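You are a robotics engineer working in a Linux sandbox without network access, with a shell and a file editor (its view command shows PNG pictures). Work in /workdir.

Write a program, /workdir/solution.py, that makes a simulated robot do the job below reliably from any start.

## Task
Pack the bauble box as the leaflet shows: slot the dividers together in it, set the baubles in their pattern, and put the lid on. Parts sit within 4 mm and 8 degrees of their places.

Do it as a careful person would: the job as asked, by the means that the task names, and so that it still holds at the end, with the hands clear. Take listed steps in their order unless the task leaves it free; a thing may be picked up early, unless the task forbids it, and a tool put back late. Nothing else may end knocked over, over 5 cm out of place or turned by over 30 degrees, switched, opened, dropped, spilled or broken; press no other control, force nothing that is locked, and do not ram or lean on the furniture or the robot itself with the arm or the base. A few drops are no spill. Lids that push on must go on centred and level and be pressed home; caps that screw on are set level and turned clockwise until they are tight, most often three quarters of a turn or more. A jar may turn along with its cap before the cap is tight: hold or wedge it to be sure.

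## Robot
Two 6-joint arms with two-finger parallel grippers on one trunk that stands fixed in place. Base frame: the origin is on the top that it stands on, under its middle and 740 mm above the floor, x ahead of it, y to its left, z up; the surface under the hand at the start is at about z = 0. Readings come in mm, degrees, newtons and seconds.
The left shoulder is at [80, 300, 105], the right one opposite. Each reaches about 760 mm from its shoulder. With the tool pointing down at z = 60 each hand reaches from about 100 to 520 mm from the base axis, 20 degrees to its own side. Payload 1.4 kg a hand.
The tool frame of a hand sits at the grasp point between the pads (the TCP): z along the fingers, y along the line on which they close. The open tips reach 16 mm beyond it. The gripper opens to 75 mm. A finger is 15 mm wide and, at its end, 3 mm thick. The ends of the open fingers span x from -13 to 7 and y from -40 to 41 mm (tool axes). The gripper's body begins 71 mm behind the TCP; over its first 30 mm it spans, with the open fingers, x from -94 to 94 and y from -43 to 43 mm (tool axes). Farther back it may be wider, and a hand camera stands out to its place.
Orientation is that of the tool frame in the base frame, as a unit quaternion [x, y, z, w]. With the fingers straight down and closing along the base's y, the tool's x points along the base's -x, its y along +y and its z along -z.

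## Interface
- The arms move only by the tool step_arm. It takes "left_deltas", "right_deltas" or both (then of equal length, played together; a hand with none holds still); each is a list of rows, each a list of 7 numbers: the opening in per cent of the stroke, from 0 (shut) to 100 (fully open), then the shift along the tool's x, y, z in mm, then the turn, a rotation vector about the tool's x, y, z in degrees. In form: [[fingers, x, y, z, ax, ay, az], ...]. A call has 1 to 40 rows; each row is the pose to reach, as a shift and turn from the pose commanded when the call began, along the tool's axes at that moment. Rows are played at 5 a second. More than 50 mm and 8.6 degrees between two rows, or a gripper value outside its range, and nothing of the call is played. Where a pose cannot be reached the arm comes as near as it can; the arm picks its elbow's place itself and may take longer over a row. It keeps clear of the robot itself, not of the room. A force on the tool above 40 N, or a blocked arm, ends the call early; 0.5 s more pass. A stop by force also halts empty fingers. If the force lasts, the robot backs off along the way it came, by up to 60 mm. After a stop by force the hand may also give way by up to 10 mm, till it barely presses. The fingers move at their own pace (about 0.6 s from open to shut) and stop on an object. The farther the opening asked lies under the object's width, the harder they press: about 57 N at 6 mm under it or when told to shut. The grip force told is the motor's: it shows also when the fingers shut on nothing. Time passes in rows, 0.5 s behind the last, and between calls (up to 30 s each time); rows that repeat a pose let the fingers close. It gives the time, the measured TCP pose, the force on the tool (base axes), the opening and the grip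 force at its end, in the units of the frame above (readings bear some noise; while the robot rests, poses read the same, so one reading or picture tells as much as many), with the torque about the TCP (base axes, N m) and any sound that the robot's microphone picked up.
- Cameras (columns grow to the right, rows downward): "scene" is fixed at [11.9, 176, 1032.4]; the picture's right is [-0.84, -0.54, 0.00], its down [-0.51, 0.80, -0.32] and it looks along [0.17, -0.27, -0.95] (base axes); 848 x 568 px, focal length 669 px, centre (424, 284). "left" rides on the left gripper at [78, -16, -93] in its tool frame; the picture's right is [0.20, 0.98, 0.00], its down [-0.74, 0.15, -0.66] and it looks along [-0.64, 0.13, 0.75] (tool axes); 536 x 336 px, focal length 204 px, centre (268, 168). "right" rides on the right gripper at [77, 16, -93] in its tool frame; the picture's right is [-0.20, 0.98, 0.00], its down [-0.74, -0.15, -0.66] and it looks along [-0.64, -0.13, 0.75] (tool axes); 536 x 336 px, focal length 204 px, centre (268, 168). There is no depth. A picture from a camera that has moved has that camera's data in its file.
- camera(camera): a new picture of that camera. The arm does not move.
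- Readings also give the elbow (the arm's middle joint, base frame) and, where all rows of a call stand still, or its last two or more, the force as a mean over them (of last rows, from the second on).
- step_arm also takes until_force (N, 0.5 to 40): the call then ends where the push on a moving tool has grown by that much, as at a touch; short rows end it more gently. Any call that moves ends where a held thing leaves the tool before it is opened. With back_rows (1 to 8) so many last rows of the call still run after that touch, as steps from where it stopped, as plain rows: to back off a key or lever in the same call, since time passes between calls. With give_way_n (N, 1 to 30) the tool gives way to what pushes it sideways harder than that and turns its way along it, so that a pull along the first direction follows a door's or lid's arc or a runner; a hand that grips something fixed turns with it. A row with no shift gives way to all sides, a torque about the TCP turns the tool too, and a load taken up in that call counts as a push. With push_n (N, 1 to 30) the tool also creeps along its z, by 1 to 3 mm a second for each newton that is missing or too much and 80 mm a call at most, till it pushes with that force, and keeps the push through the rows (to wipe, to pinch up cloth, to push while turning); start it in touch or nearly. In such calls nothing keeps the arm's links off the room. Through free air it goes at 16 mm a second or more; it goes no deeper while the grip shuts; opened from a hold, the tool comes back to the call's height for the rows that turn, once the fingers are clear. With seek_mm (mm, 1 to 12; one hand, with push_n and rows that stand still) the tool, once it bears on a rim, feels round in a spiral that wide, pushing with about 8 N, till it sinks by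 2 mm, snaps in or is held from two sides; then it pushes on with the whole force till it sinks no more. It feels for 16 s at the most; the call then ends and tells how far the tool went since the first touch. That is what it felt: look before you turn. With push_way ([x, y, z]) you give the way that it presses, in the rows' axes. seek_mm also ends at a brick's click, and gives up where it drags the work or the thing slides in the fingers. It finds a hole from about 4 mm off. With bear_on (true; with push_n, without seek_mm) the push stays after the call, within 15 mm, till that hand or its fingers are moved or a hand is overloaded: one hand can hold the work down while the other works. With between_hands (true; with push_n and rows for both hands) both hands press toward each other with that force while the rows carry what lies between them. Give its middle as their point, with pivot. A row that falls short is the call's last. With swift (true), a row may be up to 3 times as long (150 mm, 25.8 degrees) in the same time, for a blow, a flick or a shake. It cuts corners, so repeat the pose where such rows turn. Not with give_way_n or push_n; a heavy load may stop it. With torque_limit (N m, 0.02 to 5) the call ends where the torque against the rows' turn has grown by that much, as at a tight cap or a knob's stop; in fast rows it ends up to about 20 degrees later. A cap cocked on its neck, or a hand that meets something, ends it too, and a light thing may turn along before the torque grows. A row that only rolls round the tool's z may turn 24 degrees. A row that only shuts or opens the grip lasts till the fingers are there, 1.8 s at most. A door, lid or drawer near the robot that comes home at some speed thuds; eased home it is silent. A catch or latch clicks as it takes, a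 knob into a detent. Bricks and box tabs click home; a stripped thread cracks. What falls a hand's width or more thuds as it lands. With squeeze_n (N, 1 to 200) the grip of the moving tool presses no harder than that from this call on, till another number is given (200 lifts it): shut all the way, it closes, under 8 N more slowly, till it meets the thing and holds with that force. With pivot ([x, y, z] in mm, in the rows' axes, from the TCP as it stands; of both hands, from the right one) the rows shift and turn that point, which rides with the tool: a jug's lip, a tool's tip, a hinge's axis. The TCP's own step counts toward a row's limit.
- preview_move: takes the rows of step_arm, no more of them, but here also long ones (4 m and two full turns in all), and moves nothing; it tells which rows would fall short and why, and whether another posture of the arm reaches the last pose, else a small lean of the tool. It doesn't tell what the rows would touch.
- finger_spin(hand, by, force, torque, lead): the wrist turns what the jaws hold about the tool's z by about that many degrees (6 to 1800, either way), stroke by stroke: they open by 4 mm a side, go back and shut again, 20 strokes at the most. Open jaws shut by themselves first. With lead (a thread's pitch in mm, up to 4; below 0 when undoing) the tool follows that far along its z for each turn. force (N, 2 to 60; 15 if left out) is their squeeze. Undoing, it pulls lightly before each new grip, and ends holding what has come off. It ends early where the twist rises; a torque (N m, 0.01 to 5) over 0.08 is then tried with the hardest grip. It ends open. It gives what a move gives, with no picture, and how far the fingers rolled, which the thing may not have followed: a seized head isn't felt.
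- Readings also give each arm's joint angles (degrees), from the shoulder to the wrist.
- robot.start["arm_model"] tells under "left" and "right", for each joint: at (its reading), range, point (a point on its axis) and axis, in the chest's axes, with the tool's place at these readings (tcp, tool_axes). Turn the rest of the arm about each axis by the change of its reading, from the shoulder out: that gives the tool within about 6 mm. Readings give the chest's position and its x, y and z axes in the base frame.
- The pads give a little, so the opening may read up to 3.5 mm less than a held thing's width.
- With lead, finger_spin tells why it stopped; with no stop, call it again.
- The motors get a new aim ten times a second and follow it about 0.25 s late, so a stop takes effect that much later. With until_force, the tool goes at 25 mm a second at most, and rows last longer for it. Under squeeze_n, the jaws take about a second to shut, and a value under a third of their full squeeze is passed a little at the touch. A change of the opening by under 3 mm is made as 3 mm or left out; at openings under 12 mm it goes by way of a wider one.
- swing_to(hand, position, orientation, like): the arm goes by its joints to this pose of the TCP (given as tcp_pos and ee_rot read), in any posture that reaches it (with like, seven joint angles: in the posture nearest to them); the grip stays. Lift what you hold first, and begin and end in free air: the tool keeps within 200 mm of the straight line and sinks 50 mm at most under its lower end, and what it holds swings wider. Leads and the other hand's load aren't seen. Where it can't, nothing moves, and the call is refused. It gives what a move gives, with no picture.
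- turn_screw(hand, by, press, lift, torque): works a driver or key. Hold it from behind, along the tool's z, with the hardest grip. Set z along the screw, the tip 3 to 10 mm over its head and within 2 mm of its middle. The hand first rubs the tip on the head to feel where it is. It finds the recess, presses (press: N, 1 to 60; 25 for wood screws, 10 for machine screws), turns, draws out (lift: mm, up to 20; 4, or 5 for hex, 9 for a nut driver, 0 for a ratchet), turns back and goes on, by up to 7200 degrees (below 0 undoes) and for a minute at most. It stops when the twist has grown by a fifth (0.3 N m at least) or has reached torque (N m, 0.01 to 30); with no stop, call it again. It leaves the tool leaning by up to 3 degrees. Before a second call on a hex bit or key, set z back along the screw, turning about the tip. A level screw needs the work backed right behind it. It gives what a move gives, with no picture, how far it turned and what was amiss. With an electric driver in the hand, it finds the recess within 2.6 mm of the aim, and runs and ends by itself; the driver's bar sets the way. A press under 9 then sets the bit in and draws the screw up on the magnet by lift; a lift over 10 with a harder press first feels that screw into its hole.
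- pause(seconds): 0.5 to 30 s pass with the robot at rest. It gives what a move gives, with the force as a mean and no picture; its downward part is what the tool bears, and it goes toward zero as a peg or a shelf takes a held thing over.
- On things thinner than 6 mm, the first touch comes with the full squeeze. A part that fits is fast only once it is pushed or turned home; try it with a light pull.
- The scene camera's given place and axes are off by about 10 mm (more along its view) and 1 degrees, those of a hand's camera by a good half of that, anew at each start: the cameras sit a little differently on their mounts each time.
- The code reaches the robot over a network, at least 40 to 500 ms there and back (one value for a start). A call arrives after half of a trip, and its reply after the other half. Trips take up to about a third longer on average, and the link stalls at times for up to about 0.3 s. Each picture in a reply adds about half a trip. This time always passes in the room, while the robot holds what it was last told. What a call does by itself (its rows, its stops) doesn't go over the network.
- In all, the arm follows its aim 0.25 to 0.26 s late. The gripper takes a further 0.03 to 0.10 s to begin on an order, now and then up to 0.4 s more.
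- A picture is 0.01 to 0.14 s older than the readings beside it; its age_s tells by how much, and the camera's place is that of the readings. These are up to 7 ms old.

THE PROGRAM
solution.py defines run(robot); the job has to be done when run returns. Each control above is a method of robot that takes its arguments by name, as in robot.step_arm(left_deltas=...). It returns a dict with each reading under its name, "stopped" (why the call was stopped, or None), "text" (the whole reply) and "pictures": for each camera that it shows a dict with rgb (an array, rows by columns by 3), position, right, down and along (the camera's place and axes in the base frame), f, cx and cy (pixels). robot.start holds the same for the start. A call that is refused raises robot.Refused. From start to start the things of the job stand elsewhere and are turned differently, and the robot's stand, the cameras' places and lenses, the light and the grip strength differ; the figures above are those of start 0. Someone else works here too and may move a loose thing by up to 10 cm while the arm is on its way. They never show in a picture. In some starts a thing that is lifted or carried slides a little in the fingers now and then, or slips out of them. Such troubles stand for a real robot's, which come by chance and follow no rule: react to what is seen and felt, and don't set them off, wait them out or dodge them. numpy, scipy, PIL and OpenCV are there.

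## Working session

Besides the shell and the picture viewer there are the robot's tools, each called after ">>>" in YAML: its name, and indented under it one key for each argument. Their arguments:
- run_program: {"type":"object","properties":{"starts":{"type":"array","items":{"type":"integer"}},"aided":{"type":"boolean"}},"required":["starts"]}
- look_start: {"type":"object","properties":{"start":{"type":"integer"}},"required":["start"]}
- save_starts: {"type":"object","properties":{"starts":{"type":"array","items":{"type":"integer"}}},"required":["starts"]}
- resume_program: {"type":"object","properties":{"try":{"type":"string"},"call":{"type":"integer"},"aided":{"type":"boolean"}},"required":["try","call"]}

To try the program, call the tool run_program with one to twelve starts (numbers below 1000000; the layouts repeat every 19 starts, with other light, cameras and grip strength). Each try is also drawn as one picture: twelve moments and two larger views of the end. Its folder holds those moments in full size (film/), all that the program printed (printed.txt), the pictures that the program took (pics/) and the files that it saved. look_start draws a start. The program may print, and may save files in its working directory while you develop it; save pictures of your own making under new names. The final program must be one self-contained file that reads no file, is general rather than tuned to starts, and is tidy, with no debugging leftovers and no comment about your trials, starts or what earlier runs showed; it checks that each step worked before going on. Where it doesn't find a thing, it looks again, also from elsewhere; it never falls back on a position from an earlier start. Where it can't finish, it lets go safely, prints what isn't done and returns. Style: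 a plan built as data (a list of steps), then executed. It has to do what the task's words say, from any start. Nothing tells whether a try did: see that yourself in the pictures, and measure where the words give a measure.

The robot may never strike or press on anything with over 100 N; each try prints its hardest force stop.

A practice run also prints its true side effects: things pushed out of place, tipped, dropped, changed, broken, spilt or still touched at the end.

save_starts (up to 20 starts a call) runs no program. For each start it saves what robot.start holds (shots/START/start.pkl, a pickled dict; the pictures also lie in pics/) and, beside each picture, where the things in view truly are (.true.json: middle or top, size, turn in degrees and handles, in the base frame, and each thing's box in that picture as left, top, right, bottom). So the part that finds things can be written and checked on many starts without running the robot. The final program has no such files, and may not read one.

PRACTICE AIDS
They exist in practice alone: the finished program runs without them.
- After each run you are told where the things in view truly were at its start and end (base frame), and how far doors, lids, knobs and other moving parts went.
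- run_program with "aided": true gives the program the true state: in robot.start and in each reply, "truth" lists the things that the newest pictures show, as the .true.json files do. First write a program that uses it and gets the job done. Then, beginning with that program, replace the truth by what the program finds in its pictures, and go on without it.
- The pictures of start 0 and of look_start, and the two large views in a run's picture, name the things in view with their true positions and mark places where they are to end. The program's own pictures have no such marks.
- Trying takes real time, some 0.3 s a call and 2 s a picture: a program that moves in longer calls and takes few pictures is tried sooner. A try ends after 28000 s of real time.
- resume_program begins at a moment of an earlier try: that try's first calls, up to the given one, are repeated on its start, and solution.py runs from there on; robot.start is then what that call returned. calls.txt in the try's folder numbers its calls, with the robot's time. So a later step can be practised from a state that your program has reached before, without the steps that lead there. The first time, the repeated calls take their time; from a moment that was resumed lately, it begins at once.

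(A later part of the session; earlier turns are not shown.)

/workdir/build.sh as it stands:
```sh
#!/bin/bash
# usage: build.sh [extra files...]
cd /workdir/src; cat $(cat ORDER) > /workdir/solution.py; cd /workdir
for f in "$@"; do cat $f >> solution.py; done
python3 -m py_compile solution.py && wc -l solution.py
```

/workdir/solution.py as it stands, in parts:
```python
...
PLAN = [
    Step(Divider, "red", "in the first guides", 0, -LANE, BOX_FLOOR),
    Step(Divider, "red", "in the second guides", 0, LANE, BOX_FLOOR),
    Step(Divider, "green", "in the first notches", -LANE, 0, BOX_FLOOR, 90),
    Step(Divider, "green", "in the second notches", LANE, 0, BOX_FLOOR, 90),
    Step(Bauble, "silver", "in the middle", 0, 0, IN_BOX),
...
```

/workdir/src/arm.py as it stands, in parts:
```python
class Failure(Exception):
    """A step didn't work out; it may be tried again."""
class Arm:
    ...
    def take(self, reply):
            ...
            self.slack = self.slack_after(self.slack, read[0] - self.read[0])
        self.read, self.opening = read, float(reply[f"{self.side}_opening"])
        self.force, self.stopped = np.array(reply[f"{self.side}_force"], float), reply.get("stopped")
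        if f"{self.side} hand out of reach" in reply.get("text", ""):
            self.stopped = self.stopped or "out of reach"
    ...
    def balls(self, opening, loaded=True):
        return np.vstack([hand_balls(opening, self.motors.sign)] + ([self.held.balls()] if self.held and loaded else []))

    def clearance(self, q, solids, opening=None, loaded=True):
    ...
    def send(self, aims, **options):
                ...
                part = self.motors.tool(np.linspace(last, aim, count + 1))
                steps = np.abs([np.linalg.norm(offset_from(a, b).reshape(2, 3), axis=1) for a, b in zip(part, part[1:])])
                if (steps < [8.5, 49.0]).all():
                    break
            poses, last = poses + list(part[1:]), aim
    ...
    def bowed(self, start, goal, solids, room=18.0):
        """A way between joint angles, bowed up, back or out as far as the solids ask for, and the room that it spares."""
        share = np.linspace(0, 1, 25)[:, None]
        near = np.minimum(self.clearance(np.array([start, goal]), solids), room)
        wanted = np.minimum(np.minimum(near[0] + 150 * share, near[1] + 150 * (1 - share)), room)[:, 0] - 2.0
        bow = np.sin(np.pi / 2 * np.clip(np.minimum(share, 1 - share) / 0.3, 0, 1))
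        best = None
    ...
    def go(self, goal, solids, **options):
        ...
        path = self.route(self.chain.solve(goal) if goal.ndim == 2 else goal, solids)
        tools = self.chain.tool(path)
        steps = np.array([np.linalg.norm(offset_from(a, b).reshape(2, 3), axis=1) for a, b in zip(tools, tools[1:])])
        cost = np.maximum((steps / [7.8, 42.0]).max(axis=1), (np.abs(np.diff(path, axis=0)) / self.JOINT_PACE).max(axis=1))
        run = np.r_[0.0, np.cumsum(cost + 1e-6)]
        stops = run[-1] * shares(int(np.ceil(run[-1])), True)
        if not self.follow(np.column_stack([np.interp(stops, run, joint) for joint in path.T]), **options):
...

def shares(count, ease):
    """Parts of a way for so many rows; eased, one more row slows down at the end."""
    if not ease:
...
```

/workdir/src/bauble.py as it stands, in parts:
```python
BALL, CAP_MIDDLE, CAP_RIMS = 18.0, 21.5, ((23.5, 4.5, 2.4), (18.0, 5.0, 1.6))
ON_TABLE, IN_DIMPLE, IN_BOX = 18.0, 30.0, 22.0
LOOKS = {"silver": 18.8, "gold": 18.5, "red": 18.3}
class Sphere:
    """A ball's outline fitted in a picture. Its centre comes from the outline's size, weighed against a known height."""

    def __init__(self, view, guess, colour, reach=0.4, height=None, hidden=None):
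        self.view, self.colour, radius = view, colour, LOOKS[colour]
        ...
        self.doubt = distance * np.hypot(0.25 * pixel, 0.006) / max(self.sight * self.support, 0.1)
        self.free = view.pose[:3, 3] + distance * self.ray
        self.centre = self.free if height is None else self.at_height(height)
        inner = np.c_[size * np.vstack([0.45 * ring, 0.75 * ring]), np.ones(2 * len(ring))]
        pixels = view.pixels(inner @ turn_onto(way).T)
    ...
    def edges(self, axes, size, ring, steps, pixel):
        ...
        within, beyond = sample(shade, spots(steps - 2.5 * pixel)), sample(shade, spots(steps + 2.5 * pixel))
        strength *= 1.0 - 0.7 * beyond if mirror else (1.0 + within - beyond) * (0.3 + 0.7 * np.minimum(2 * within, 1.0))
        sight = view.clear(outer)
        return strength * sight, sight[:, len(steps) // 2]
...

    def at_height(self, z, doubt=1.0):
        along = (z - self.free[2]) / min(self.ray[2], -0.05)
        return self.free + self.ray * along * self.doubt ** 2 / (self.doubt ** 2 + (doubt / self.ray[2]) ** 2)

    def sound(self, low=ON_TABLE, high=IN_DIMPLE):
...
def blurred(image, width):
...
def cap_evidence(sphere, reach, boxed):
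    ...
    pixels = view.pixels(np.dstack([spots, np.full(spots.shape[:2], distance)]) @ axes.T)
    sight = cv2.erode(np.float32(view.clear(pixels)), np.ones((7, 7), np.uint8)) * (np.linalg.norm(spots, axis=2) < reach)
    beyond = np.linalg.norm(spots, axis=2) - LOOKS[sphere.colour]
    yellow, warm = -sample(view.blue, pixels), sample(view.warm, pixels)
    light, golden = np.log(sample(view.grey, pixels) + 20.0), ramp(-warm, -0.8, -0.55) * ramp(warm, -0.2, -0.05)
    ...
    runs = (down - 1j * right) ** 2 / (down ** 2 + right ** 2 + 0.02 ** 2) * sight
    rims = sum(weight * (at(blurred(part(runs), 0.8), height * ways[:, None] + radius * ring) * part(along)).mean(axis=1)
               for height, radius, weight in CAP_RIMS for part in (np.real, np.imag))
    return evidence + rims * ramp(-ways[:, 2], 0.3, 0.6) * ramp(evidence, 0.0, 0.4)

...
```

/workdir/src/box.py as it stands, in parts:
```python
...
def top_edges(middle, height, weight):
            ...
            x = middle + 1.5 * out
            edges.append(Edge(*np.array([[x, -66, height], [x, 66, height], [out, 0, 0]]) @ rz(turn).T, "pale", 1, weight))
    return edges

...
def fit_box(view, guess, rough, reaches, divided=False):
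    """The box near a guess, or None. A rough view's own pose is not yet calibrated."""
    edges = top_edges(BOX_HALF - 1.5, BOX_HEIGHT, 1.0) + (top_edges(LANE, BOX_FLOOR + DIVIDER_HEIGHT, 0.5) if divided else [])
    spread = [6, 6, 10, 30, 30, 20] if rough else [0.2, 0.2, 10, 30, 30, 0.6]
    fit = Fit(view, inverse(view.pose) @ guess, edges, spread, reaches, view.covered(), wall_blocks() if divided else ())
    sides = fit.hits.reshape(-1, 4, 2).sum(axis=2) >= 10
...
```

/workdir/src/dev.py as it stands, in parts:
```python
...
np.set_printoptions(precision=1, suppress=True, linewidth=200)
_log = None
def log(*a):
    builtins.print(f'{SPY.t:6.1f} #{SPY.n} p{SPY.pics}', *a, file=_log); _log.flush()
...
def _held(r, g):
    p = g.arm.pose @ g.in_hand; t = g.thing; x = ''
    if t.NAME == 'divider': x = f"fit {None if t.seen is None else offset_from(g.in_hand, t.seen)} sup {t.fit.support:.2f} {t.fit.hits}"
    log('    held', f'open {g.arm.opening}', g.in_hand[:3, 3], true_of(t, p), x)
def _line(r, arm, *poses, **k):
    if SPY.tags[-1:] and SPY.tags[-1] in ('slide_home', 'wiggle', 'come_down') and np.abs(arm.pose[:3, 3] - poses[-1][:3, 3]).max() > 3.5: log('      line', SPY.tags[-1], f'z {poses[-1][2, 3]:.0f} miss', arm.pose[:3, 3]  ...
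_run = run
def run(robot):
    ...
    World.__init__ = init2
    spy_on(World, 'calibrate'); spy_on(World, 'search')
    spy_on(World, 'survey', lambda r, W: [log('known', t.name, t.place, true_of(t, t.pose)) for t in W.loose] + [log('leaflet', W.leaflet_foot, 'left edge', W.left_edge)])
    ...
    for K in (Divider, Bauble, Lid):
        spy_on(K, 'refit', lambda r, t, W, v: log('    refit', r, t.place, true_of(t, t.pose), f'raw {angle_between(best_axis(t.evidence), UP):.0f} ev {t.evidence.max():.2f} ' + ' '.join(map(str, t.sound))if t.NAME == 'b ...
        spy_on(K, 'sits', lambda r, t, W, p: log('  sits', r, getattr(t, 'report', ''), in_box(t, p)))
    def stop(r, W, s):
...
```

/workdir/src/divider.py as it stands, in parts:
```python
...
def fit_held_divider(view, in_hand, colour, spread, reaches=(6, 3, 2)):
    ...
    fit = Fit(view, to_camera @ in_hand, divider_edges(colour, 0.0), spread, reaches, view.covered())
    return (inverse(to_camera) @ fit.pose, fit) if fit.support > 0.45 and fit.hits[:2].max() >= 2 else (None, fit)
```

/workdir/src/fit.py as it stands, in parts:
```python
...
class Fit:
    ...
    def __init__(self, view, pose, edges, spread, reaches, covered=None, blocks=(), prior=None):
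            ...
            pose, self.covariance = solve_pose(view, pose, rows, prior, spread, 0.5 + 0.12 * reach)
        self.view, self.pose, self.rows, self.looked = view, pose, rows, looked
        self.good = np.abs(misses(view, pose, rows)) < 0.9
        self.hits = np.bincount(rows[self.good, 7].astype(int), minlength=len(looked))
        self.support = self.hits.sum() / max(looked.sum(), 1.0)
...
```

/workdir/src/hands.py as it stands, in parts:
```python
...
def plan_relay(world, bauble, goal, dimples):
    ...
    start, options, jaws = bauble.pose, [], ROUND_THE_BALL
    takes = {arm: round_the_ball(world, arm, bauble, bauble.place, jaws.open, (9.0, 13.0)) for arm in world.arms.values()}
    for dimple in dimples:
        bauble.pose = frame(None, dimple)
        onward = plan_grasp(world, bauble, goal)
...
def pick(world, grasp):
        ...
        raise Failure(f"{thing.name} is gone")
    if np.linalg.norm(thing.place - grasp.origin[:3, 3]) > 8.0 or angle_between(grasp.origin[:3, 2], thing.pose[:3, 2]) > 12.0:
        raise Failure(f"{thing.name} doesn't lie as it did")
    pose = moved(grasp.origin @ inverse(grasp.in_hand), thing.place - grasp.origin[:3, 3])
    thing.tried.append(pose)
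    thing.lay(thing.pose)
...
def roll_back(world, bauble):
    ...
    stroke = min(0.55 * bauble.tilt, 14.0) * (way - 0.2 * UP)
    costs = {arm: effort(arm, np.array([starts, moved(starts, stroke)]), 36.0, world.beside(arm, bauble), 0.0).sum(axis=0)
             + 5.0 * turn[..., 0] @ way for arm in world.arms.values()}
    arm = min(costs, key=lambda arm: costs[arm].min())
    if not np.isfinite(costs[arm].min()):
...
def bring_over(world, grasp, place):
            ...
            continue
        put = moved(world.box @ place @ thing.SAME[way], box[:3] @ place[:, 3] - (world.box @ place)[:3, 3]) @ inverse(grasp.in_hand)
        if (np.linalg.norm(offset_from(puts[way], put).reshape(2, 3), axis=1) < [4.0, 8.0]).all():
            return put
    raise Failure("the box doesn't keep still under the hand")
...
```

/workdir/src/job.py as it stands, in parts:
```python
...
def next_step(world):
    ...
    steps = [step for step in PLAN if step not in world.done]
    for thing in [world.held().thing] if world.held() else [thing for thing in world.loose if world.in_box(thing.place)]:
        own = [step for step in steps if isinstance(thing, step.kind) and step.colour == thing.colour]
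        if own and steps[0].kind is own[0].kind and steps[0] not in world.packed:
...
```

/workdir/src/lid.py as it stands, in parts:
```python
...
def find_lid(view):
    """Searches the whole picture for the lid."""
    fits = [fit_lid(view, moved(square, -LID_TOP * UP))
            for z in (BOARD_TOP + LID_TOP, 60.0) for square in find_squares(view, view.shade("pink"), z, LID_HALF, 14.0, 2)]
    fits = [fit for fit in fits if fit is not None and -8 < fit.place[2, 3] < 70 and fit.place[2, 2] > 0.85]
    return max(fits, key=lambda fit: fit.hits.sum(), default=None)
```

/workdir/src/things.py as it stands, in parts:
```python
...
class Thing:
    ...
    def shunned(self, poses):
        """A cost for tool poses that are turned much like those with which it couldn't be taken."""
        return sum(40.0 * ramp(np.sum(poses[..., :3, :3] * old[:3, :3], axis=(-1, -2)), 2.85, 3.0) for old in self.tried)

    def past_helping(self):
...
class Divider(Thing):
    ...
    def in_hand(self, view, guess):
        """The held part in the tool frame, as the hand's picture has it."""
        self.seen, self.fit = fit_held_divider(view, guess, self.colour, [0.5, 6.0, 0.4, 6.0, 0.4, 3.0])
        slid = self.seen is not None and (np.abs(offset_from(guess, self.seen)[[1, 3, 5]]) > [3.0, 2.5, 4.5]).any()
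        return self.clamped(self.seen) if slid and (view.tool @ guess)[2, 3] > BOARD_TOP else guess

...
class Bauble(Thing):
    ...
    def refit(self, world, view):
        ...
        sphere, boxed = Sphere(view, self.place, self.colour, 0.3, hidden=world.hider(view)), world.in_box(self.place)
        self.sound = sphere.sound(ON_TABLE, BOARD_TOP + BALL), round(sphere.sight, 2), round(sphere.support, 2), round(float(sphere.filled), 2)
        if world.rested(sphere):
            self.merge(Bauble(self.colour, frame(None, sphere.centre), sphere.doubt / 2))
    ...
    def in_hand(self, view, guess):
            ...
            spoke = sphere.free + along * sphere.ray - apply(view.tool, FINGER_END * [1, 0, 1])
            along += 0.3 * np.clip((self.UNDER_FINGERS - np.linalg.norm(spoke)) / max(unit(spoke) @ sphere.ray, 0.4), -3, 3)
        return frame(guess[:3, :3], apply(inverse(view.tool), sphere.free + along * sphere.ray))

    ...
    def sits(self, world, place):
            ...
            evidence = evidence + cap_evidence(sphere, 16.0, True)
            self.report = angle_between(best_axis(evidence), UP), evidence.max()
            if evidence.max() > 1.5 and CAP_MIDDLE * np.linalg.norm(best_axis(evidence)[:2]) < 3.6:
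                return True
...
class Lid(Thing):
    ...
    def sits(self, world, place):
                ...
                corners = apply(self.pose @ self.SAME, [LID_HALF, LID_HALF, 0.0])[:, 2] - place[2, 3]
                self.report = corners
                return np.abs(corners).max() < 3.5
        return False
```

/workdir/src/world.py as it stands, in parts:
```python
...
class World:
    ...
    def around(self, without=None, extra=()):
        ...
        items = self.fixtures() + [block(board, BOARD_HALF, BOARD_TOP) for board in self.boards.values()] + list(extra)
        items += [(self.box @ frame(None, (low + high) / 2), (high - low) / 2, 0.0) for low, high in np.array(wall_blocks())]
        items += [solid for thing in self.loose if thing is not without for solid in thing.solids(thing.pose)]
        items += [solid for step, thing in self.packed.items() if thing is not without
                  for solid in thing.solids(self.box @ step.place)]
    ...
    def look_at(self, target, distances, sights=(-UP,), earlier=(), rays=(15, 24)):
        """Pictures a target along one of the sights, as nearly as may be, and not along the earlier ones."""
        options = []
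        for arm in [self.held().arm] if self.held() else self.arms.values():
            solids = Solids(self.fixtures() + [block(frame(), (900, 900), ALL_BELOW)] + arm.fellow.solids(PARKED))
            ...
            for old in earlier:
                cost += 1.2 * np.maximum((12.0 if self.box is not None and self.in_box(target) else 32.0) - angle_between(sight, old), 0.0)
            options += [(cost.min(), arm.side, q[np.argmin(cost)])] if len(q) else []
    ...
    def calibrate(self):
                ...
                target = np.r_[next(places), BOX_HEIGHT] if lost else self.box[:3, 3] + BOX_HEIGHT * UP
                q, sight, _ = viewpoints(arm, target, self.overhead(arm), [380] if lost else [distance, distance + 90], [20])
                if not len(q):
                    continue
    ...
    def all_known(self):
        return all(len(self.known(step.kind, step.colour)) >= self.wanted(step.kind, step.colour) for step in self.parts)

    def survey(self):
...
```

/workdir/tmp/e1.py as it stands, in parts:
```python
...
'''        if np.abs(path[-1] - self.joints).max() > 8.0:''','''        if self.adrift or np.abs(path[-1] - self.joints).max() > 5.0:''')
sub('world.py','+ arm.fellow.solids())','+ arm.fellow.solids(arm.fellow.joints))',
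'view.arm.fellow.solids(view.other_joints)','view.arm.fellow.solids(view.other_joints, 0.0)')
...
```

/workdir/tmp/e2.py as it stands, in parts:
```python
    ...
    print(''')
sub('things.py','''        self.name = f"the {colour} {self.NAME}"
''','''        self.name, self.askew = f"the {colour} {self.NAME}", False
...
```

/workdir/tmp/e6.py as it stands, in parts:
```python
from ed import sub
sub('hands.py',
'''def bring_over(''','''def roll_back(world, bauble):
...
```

```bash
cd /workdir/tmp; cat > clean1.py <<'E'
from ed import sub
sub('box.py',
'''            edges.append(Edge(*np.array([[x, -66, height], [x, 66, height], [out, 0, 0]]) @ rz(turn).T, "pale", 1, weight))
''','''            a, b, way = np.array([[x, -66, height], [x, 66, height], [out, 0, 0]]) @ rz(turn).T
            edges.append(Edge(a, b, way, "pale", 1, weight))
''',
'''    edges = top_edges(BOX_HALF - 1.5, BOX_HEIGHT, 1.0) + (top_edges(LANE, BOX_FLOOR + DIVIDER_HEIGHT, 0.5) if divided else [])
''','''    edges, blocks = top_edges(BOX_HALF - 1.5, BOX_HEIGHT, 1.0), ()
    if divided:
        edges, blocks = edges + top_edges(LANE, BOX_FLOOR + DIVIDER_HEIGHT, 0.5), wall_blocks()
''',
'view.covered(), wall_blocks() if divided else ())','view.covered(), blocks)')
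sub('bauble.py',
'''    """A ball's outline fitted in a picture. Its centre comes from the outline's size, weighed against a known height."""
''','''    """A ball's outline fitted in a picture; its distance comes from the outline's size."""
''',
'reach=0.4, height=None, hidden=None','reach=0.4, hidden=None',
'''        self.free = view.pose[:3, 3] + distance * self.ray
        self.centre = self.free if height is None else self.at_height(height)
''','''        self.centre = self.free = view.pose[:3, 3] + distance * self.ray
''',
'''        strength *= 1.0 - 0.7 * beyond if mirror else (1.0 + within - beyond) * (0.3 + 0.7 * np.minimum(2 * within, 1.0))
''','''        coloured = (1.0 + within - beyond) * (0.3 + 0.7 * np.minimum(2 * within, 1.0))
        strength *= 1.0 - 0.7 * beyond if mirror else coloured
''',
'''    def at_height(self, z, doubt=1.0):
''','''    def at_height(self, z, doubt=1.0):
        """Its centre, with the distance weighed against a known height."""
''',
'''    sight = cv2.erode(np.float32(view.clear(pixels)), np.ones((7, 7), np.uint8)) * (np.linalg.norm(spots, axis=2) < reach)
    beyond = np.linalg.norm(spots, axis=2) - LOOKS[sphere.colour]
''','''    radii = np.linalg.norm(spots, axis=2)
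    sight = cv2.erode(np.float32(view.clear(pixels)), np.ones((7, 7), np.uint8)) * (radii < reach)
    beyond = radii - LOOKS[sphere.colour]
''',
'''    rims = sum(weight * (at(blurred(part(runs), 0.8), height * ways[:, None] + radius * ring) * part(along)).mean(axis=1)
               for height, radius, weight in CAP_RIMS for part in (np.real, np.imag))
''','''    rims = sum(weight * at(blurred(part(runs), 0.8), height * ways[:, None] + radius * ring) * part(along)
               for height, radius, weight in CAP_RIMS for part in (np.real, np.imag)).mean(axis=1)
''')
sub('lid.py',
'''    fits = [fit_lid(view, moved(square, -LID_TOP * UP))
            for z in (BOARD_TOP + LID_TOP, 60.0) for square in find_squares(view, view.shade("pink"), z, LID_HALF, 14.0, 2)]
''','''    fits = [fit_lid(view, moved(square, -LID_TOP * UP)) for z in (BOARD_TOP + LID_TOP, 60.0)
            for square in find_squares(view, view.shade("pink"), z, LID_HALF, 14.0, 2)]
''')
sub('arm.py',
'''        self.read, self.opening = read, float(reply[f"{self.side}_opening"])
        self.force, self.stopped = np.array(reply[f"{self.side}_force"], float), reply.get("stopped")
''','''        self.read, self.opening, self.stopped = read, float(reply[f"{self.side}_opening"]), reply.get("stopped")
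''',
'''        return np.vstack([hand_balls(opening, self.motors.sign)] + ([self.held.balls()] if self.held and loaded else []))
''','''        hand = hand_balls(opening, self.motors.sign)
        return np.vstack([hand, self.held.balls()]) if self.held and loaded else hand
''',
'''                steps = np.abs([np.linalg.norm(offset_from(a, b).reshape(2, 3), axis=1) for a, b in zip(part, part[1:])])
                if (steps < [8.5, 49.0]).all():
''','''                if (strides(part) < [8.5, 49.0]).all():
''',
'''        wanted = np.minimum(np.minimum(near[0] + 150 * share, near[1] + 150 * (1 - share)), room)[:, 0] - 2.0
''','''        wanted = np.minimum(np.minimum(near[0] + 150 * share, near[1] + 150 * (1 - share)), room)[:, 0] - 2.0
''',
'''        """A way between joint angles, bowed up, back or out as far as the solids ask for, and the room that it spares."""
''','''        """A way between joint angles, bowed up, back or out as far as the solids ask for, and the room it spares."""
''',
'''        tools = self.chain.tool(path)
        steps = np.array([np.linalg.norm(offset_from(a, b).reshape(2, 3), axis=1) for a, b in zip(tools, tools[1:])])
        cost = np.maximum((steps / [7.8, 42.0]).max(axis=1), (np.abs(np.diff(path, axis=0)) / self.JOINT_PACE).max(axis=1))
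''','''        cost = np.c_[strides(self.chain.tool(path)) / [7.8, 42.0], np.abs(np.diff(path, axis=0)) / self.JOINT_PACE]
''',
'''        run = np.r_[0.0, np.cumsum(cost + 1e-6)]
''','''        run = np.r_[0.0, np.cumsum(cost.max(axis=1) + 1e-6)]
''',
'''def shares(count, ease):
''','''def strides(poses):
    """The turn and the shift from each pose to the next."""
    return np.linalg.norm(np.reshape([offset_from(a, b) for a, b in zip(poses, poses[1:])], (-1, 2, 3)), axis=2)


def shares(count, ease):
''')
sub('fit.py','self.view, self.pose, self.rows, self.looked = view, pose, rows, looked\n        self.good = np.abs(misses(view, pose, rows)) < 0.9\n        self.hits = np.bincount(rows[self.good, 7].astype(int), minlength=len(looked))',
'self.pose, self.looked, good = pose, looked, np.abs(misses(view, pose, rows)) < 0.9\n        self.hits = np.bincount(rows[good, 7].astype(int), minlength=len(looked))')
sub('divider.py','''    return (inverse(to_camera) @ fit.pose, fit) if fit.support > 0.45 and fit.hits[:2].max() >= 2 else (None, fit)''',
'''    return inverse(to_camera) @ fit.pose if fit.support > 0.45 and fit.hits[:2].max() >= 2 else None''')
sub('things.py',
'''        return sum(40.0 * ramp(np.sum(poses[..., :3, :3] * old[:3, :3], axis=(-1, -2)), 2.85, 3.0) for old in self.tried)
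''','''        likeness = (np.sum(poses[..., :3, :3] * old[:3, :3], axis=(-1, -2)) for old in self.tried)
        return sum(40.0 * ramp(value, 2.85, 3.0) for value in likeness)
''',
'''        self.seen, self.fit = fit_held_divider(view, guess, self.colour, [0.5, 6.0, 0.4, 6.0, 0.4, 3.0])
        slid = self.seen is not None and (np.abs(offset_from(guess, self.seen)[[1, 3, 5]]) > [3.0, 2.5, 4.5]).any()
        return self.clamped(self.seen) if slid''','''        seen = fit_held_divider(view, guess, self.colour, [0.5, 6.0, 0.4, 6.0, 0.4, 3.0])
        slid = seen is not None and (np.abs(offset_from(guess, seen)[[1, 3, 5]]) > [3.0, 2.5, 4.5]).any()
        return self.clamped(seen) if slid''',
'''        self.sound = sphere.sound(ON_TABLE, BOARD_TOP + BALL), round(sphere.sight, 2), round(sphere.support, 2), round(float(sphere.filled), 2)
''','',
'''            along += 0.3 * np.clip((self.UNDER_FINGERS - np.linalg.norm(spoke)) / max(unit(spoke) @ sphere.ray, 0.4), -3, 3)
''','''            short = (self.UNDER_FINGERS - np.linalg.norm(spoke)) / max(unit(spoke) @ sphere.ray, 0.4)
            along += 0.3 * np.clip(short, -3, 3)
''',
'''            self.report = angle_between(best_axis(evidence), UP), evidence.max()
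''','',
'''                self.report = corners
''','')
sub('world.py',
'''        items += [(self.box @ frame(None, (low + high) / 2), (high - low) / 2, 0.0) for low, high in np.array(wall_blocks())]
''','''        items += [(self.box @ frame(None, (low + high) / 2), (high - low) / 2, 0.0)
                  for low, high in np.array(wall_blocks())]
''',
'''        options = []
        for arm in [self.held().arm]''','''        options, apart = [], 12.0 if self.in_box(target) else 32.0
        for arm in [self.held().arm]''',
'''np.maximum((12.0 if self.box is not None and self.in_box(target) else 32.0) - angle_between(sight, old), 0.0)''','np.maximum(apart - angle_between(sight, old), 0.0)',
'''                q, sight, _ = viewpoints(arm, target, self.overhead(arm), [380] if lost else [distance, distance + 90], [20])
''','''                distances = [380] if lost else [distance, distance + 90]
                q, sight, _ = viewpoints(arm, target, self.overhead(arm), distances, [20])
''',
'''        return all(len(self.known(step.kind, step.colour)) >= self.wanted(step.kind, step.colour) for step in self.parts)
''','''        sorts = {(step.kind, step.colour) for step in self.parts}
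        return all(len(self.known(*sort)) >= self.wanted(*sort) for sort in sorts)
''')
sub('hands.py',
'''    takes = {arm: round_the_ball(world, arm, bauble, bauble.place, jaws.open, (9.0, 13.0)) for arm in world.arms.values()}
''','''    takes = {arm: round_the_ball(world, arm, bauble, bauble.place, jaws.open, (9.0, 13.0))
             for arm in world.arms.values()}
''',
'''    if np.linalg.norm(thing.place - grasp.origin[:3, 3]) > 8.0 or angle_between(grasp.origin[:3, 2], thing.pose[:3, 2]) > 12.0:
        raise Failure(f"{thing.name} doesn't lie as it did")
    pose = moved(grasp.origin @ inverse(grasp.in_hand), thing.place - grasp.origin[:3, 3])
''','''    shift = thing.place - grasp.origin[:3, 3]
    if np.linalg.norm(shift) > 8.0 or angle_between(grasp.origin[:3, 2], thing.pose[:3, 2]) > 12.0:
        raise Failure(f"{thing.name} doesn't lie as it did")
    pose = moved(grasp.origin @ inverse(grasp.in_hand), shift)
''',
'''    costs = {arm: effort(arm, np.array([starts, moved(starts, stroke)]), 36.0, world.beside(arm, bauble), 0.0).sum(axis=0)
             + 5.0 * turn[..., 0] @ way for arm in world.arms.values()}
''','''    ends = np.array([starts, moved(starts, stroke)])
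    costs = {arm: effort(arm, ends, 36.0, world.beside(arm, bauble), 0.0).sum(axis=0) + 5.0 * turn[..., 0] @ way
             for arm in world.arms.values()}
''',
'''        put = moved(world.box @ place @ thing.SAME[way], box[:3] @ place[:, 3] - (world.box @ place)[:3, 3]) @ inverse(grasp.in_hand)
        if (np.linalg.norm(offset_from(puts[way], put).reshape(2, 3), axis=1) < [4.0, 8.0]).all():
''','''        goal = frame((world.box @ place)[:3, :3], apply(box, place[:3, 3]))
        put = goal @ thing.SAME[way] @ inverse(grasp.in_hand)
        if (strides([puts[way], put]) < [4.0, 8.0]).all():
''')
sub('job.py',
'''    for thing in [world.held().thing] if world.held() else [thing for thing in world.loose if world.in_box(thing.place)]:
''','''    strays = [thing for thing in world.loose if world.in_box(thing.place)]
    for thing in [world.held().thing] if world.held() else strays:
''')
sub('dev.py',
'''    if t.NAME == 'divider': x = f"fit {None if t.seen is None else offset_from(g.in_hand, t.seen)} sup {t.fit.support:.2f} {t.fit.hits}"
''','''    if t.NAME == 'divider': x = f"fit {None if LAST.get('seen') is None else offset_from(g.in_hand, LAST['seen'])}"
''',
"'F', arm.force)","'F', SPY.last[arm.side + '_force'])",
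"_log = None\n","_log = None; LAST = {}\n",
''' + ' '.join(map(str, t.sound))if t.NAME''',''' + ' '.join(f'{getattr(LAST["sphere"], k):.2f}' for k in ('sight', 'support', 'filled')) if t.NAME''',
"log('  sits', r, getattr(t, 'report', ''), in_box(t, p))","log('  sits', r, LAST.get('axis') if t.NAME == 'bauble' else t.place, in_box(t, p))",
"    spy_on(World, 'calibrate');","""    spy_on(G, 'fit_held_divider', lambda r, *a: LAST.update(seen=r), False); spy_on(Sphere, '__init__', lambda r, s, *a, **k: LAST.update(sphere=s), False)
    spy_on(G, 'best_axis', lambda r, e: LAST.update(axis=f'{angle_between(r, UP):.0f} ev {e.max():.1f}'), False)
    spy_on(World, 'calibrate');""")
E
python3 clean1.py; cd ..; ./build.sh; awk 'length > 120 {print FILENAME": "FNR": "$0}' $(for f in $(cat src/ORDER); do echo src/$f; done); grep -n "Sphere(" src/*.py | grep -v "^src/bauble.py:8"; grep -n "covariance\|\.view\b" src/*.py
```

```text
2347 solution.py
src/bauble.py:100:        sphere = Sphere(view, np.r_[MAP[cell], 24.0], colour)
src/things.py:197:        sphere, boxed = Sphere(view, self.place, self.colour, 0.3, hidden=world.hider(view)), world.in_box(self.place)
src/things.py:225:        sphere = Sphere(view, centre, self.colour, 0.3)
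src/things.py:246:            sphere = Sphere(view, self.place, self.colour)
src/bauble.py:12:        self.view, self.colour, radius = view, colour, LOOKS[colour]
src/bauble.py:40:            return self.view.pixels(np.concatenate([flat, np.ones_like(flat[..., :1])], axis=2) @ axes.T)
src/bauble.py:42:        view, inner, outer = self.view, spots(steps - 0.8 * pixel), spots(steps + 0.8 * pixel)
src/bauble.py:131:    view, seen = sphere.view, apply(inverse(sphere.view.pose), sphere.centre)
src/calib.py:75:        self.sightings, self.values, self.cost, self.covariance = sightings, values, cost, np.linalg.inv(total)
src/calib.py:98:        noise = fit.covariance + carry @ np.diag([0.14] * 3 + [0.45] * 3) ** 2 @ carry.T
src/fit.py:100:    """Robust least squares for the model's pose in the camera; also gives its covariance."""
src/fit.py:123:            pose, self.covariance = solve_pose(view, pose, rows, prior, spread, 0.5 + 0.12 * reach)
```

```bash
cd /workdir/tmp; cat > clean2.py <<'E'
from ed import sub
sub('calib.py','self.sightings, self.values, self.cost, self.covariance = sightings, values, cost, np.linalg.inv(total)','self.sightings, self.values, self.cost = sightings, values, cost')
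heads=dict(view="Pictures and their colours.", fit="Fitting edge models to pictures.", box="Seeing the box.", tips="Calibrating the arms and their cameras.",
 bauble="Seeing the baubles.", divider="Seeing the dividers.", lid="Seeing the lid.", solids="Shapes to keep clear of.", arm="Moving an arm.",
 plan="Choosing postures.", things="The parts: how each kind is seen, held, set in and checked.", world="What is known of the table.",
 hands="Picking up and setting down.", job="The plan, and working through it.")
for k,v in heads.items():
    p=f'/workdir/src/{k}.py'; s=open(p).read().lstrip('\n')
    if not s.startswith('#'):
        gap='\n\n\n' if s.startswith(('def ','class ')) else '\n\n'
        open(p,'w').write('\n\n# '+v+gap+s)
p='/workdir/src/kin.py'; s=open(p).read()
if not s.startswith('"""'):
    open(p,'w').write('''"""Packs the bauble box: four dividers, nine baubles and the lid, as the steps in PLAN list them.

The arms first calibrate themselves on the box and find the parts with their hand cameras. For each step a hand
looks at a part, takes it, looks at the box from above it, sets it in and looks whether it sits right.
"""
'''+s)
E
python3 clean2.py; cd ..; ./build.sh; python3 - <<'E'
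s=open('/workdir/solution.py').read()
import re
print(len(re.findall(r'\n\n\n\n',s)))
E
cd tmp; time python3 t44.py "[0,5,7]" 2>&1 | tail -20
```

```text
2385 solution.py
0
0 [ 242. -104.] rL6 rL5 gR5 gR5 sR4 gR0 ~gR4 gR0 gR1 gR0 rR0 rR0 rR0 rR0 pL4 t 475 pics 88 cpu 5
5 [352.  47.] rL3 rL4 gR6 gR10 ~sR54 ~sR6 sR1 gR2 gR2 gR1 gR2 rR2 rR1 rR1 rR3 pL2 t 526 pics 93 cpu 5
7 [317. 126.] rL2 rL3 gR8 gR11 sR5 gL1 gL0 gR3 gR1 rL3 ~rR4 rL0 rR1 ~rR16 rL0 pL1 t 547 pics 95 cpu 9
real	0m19.928s
user	0m29.231s
sys	0m0.533s
```

```bash
cd /workdir; ./build.sh src/dev.py
```

```text
2516 solution.py
```

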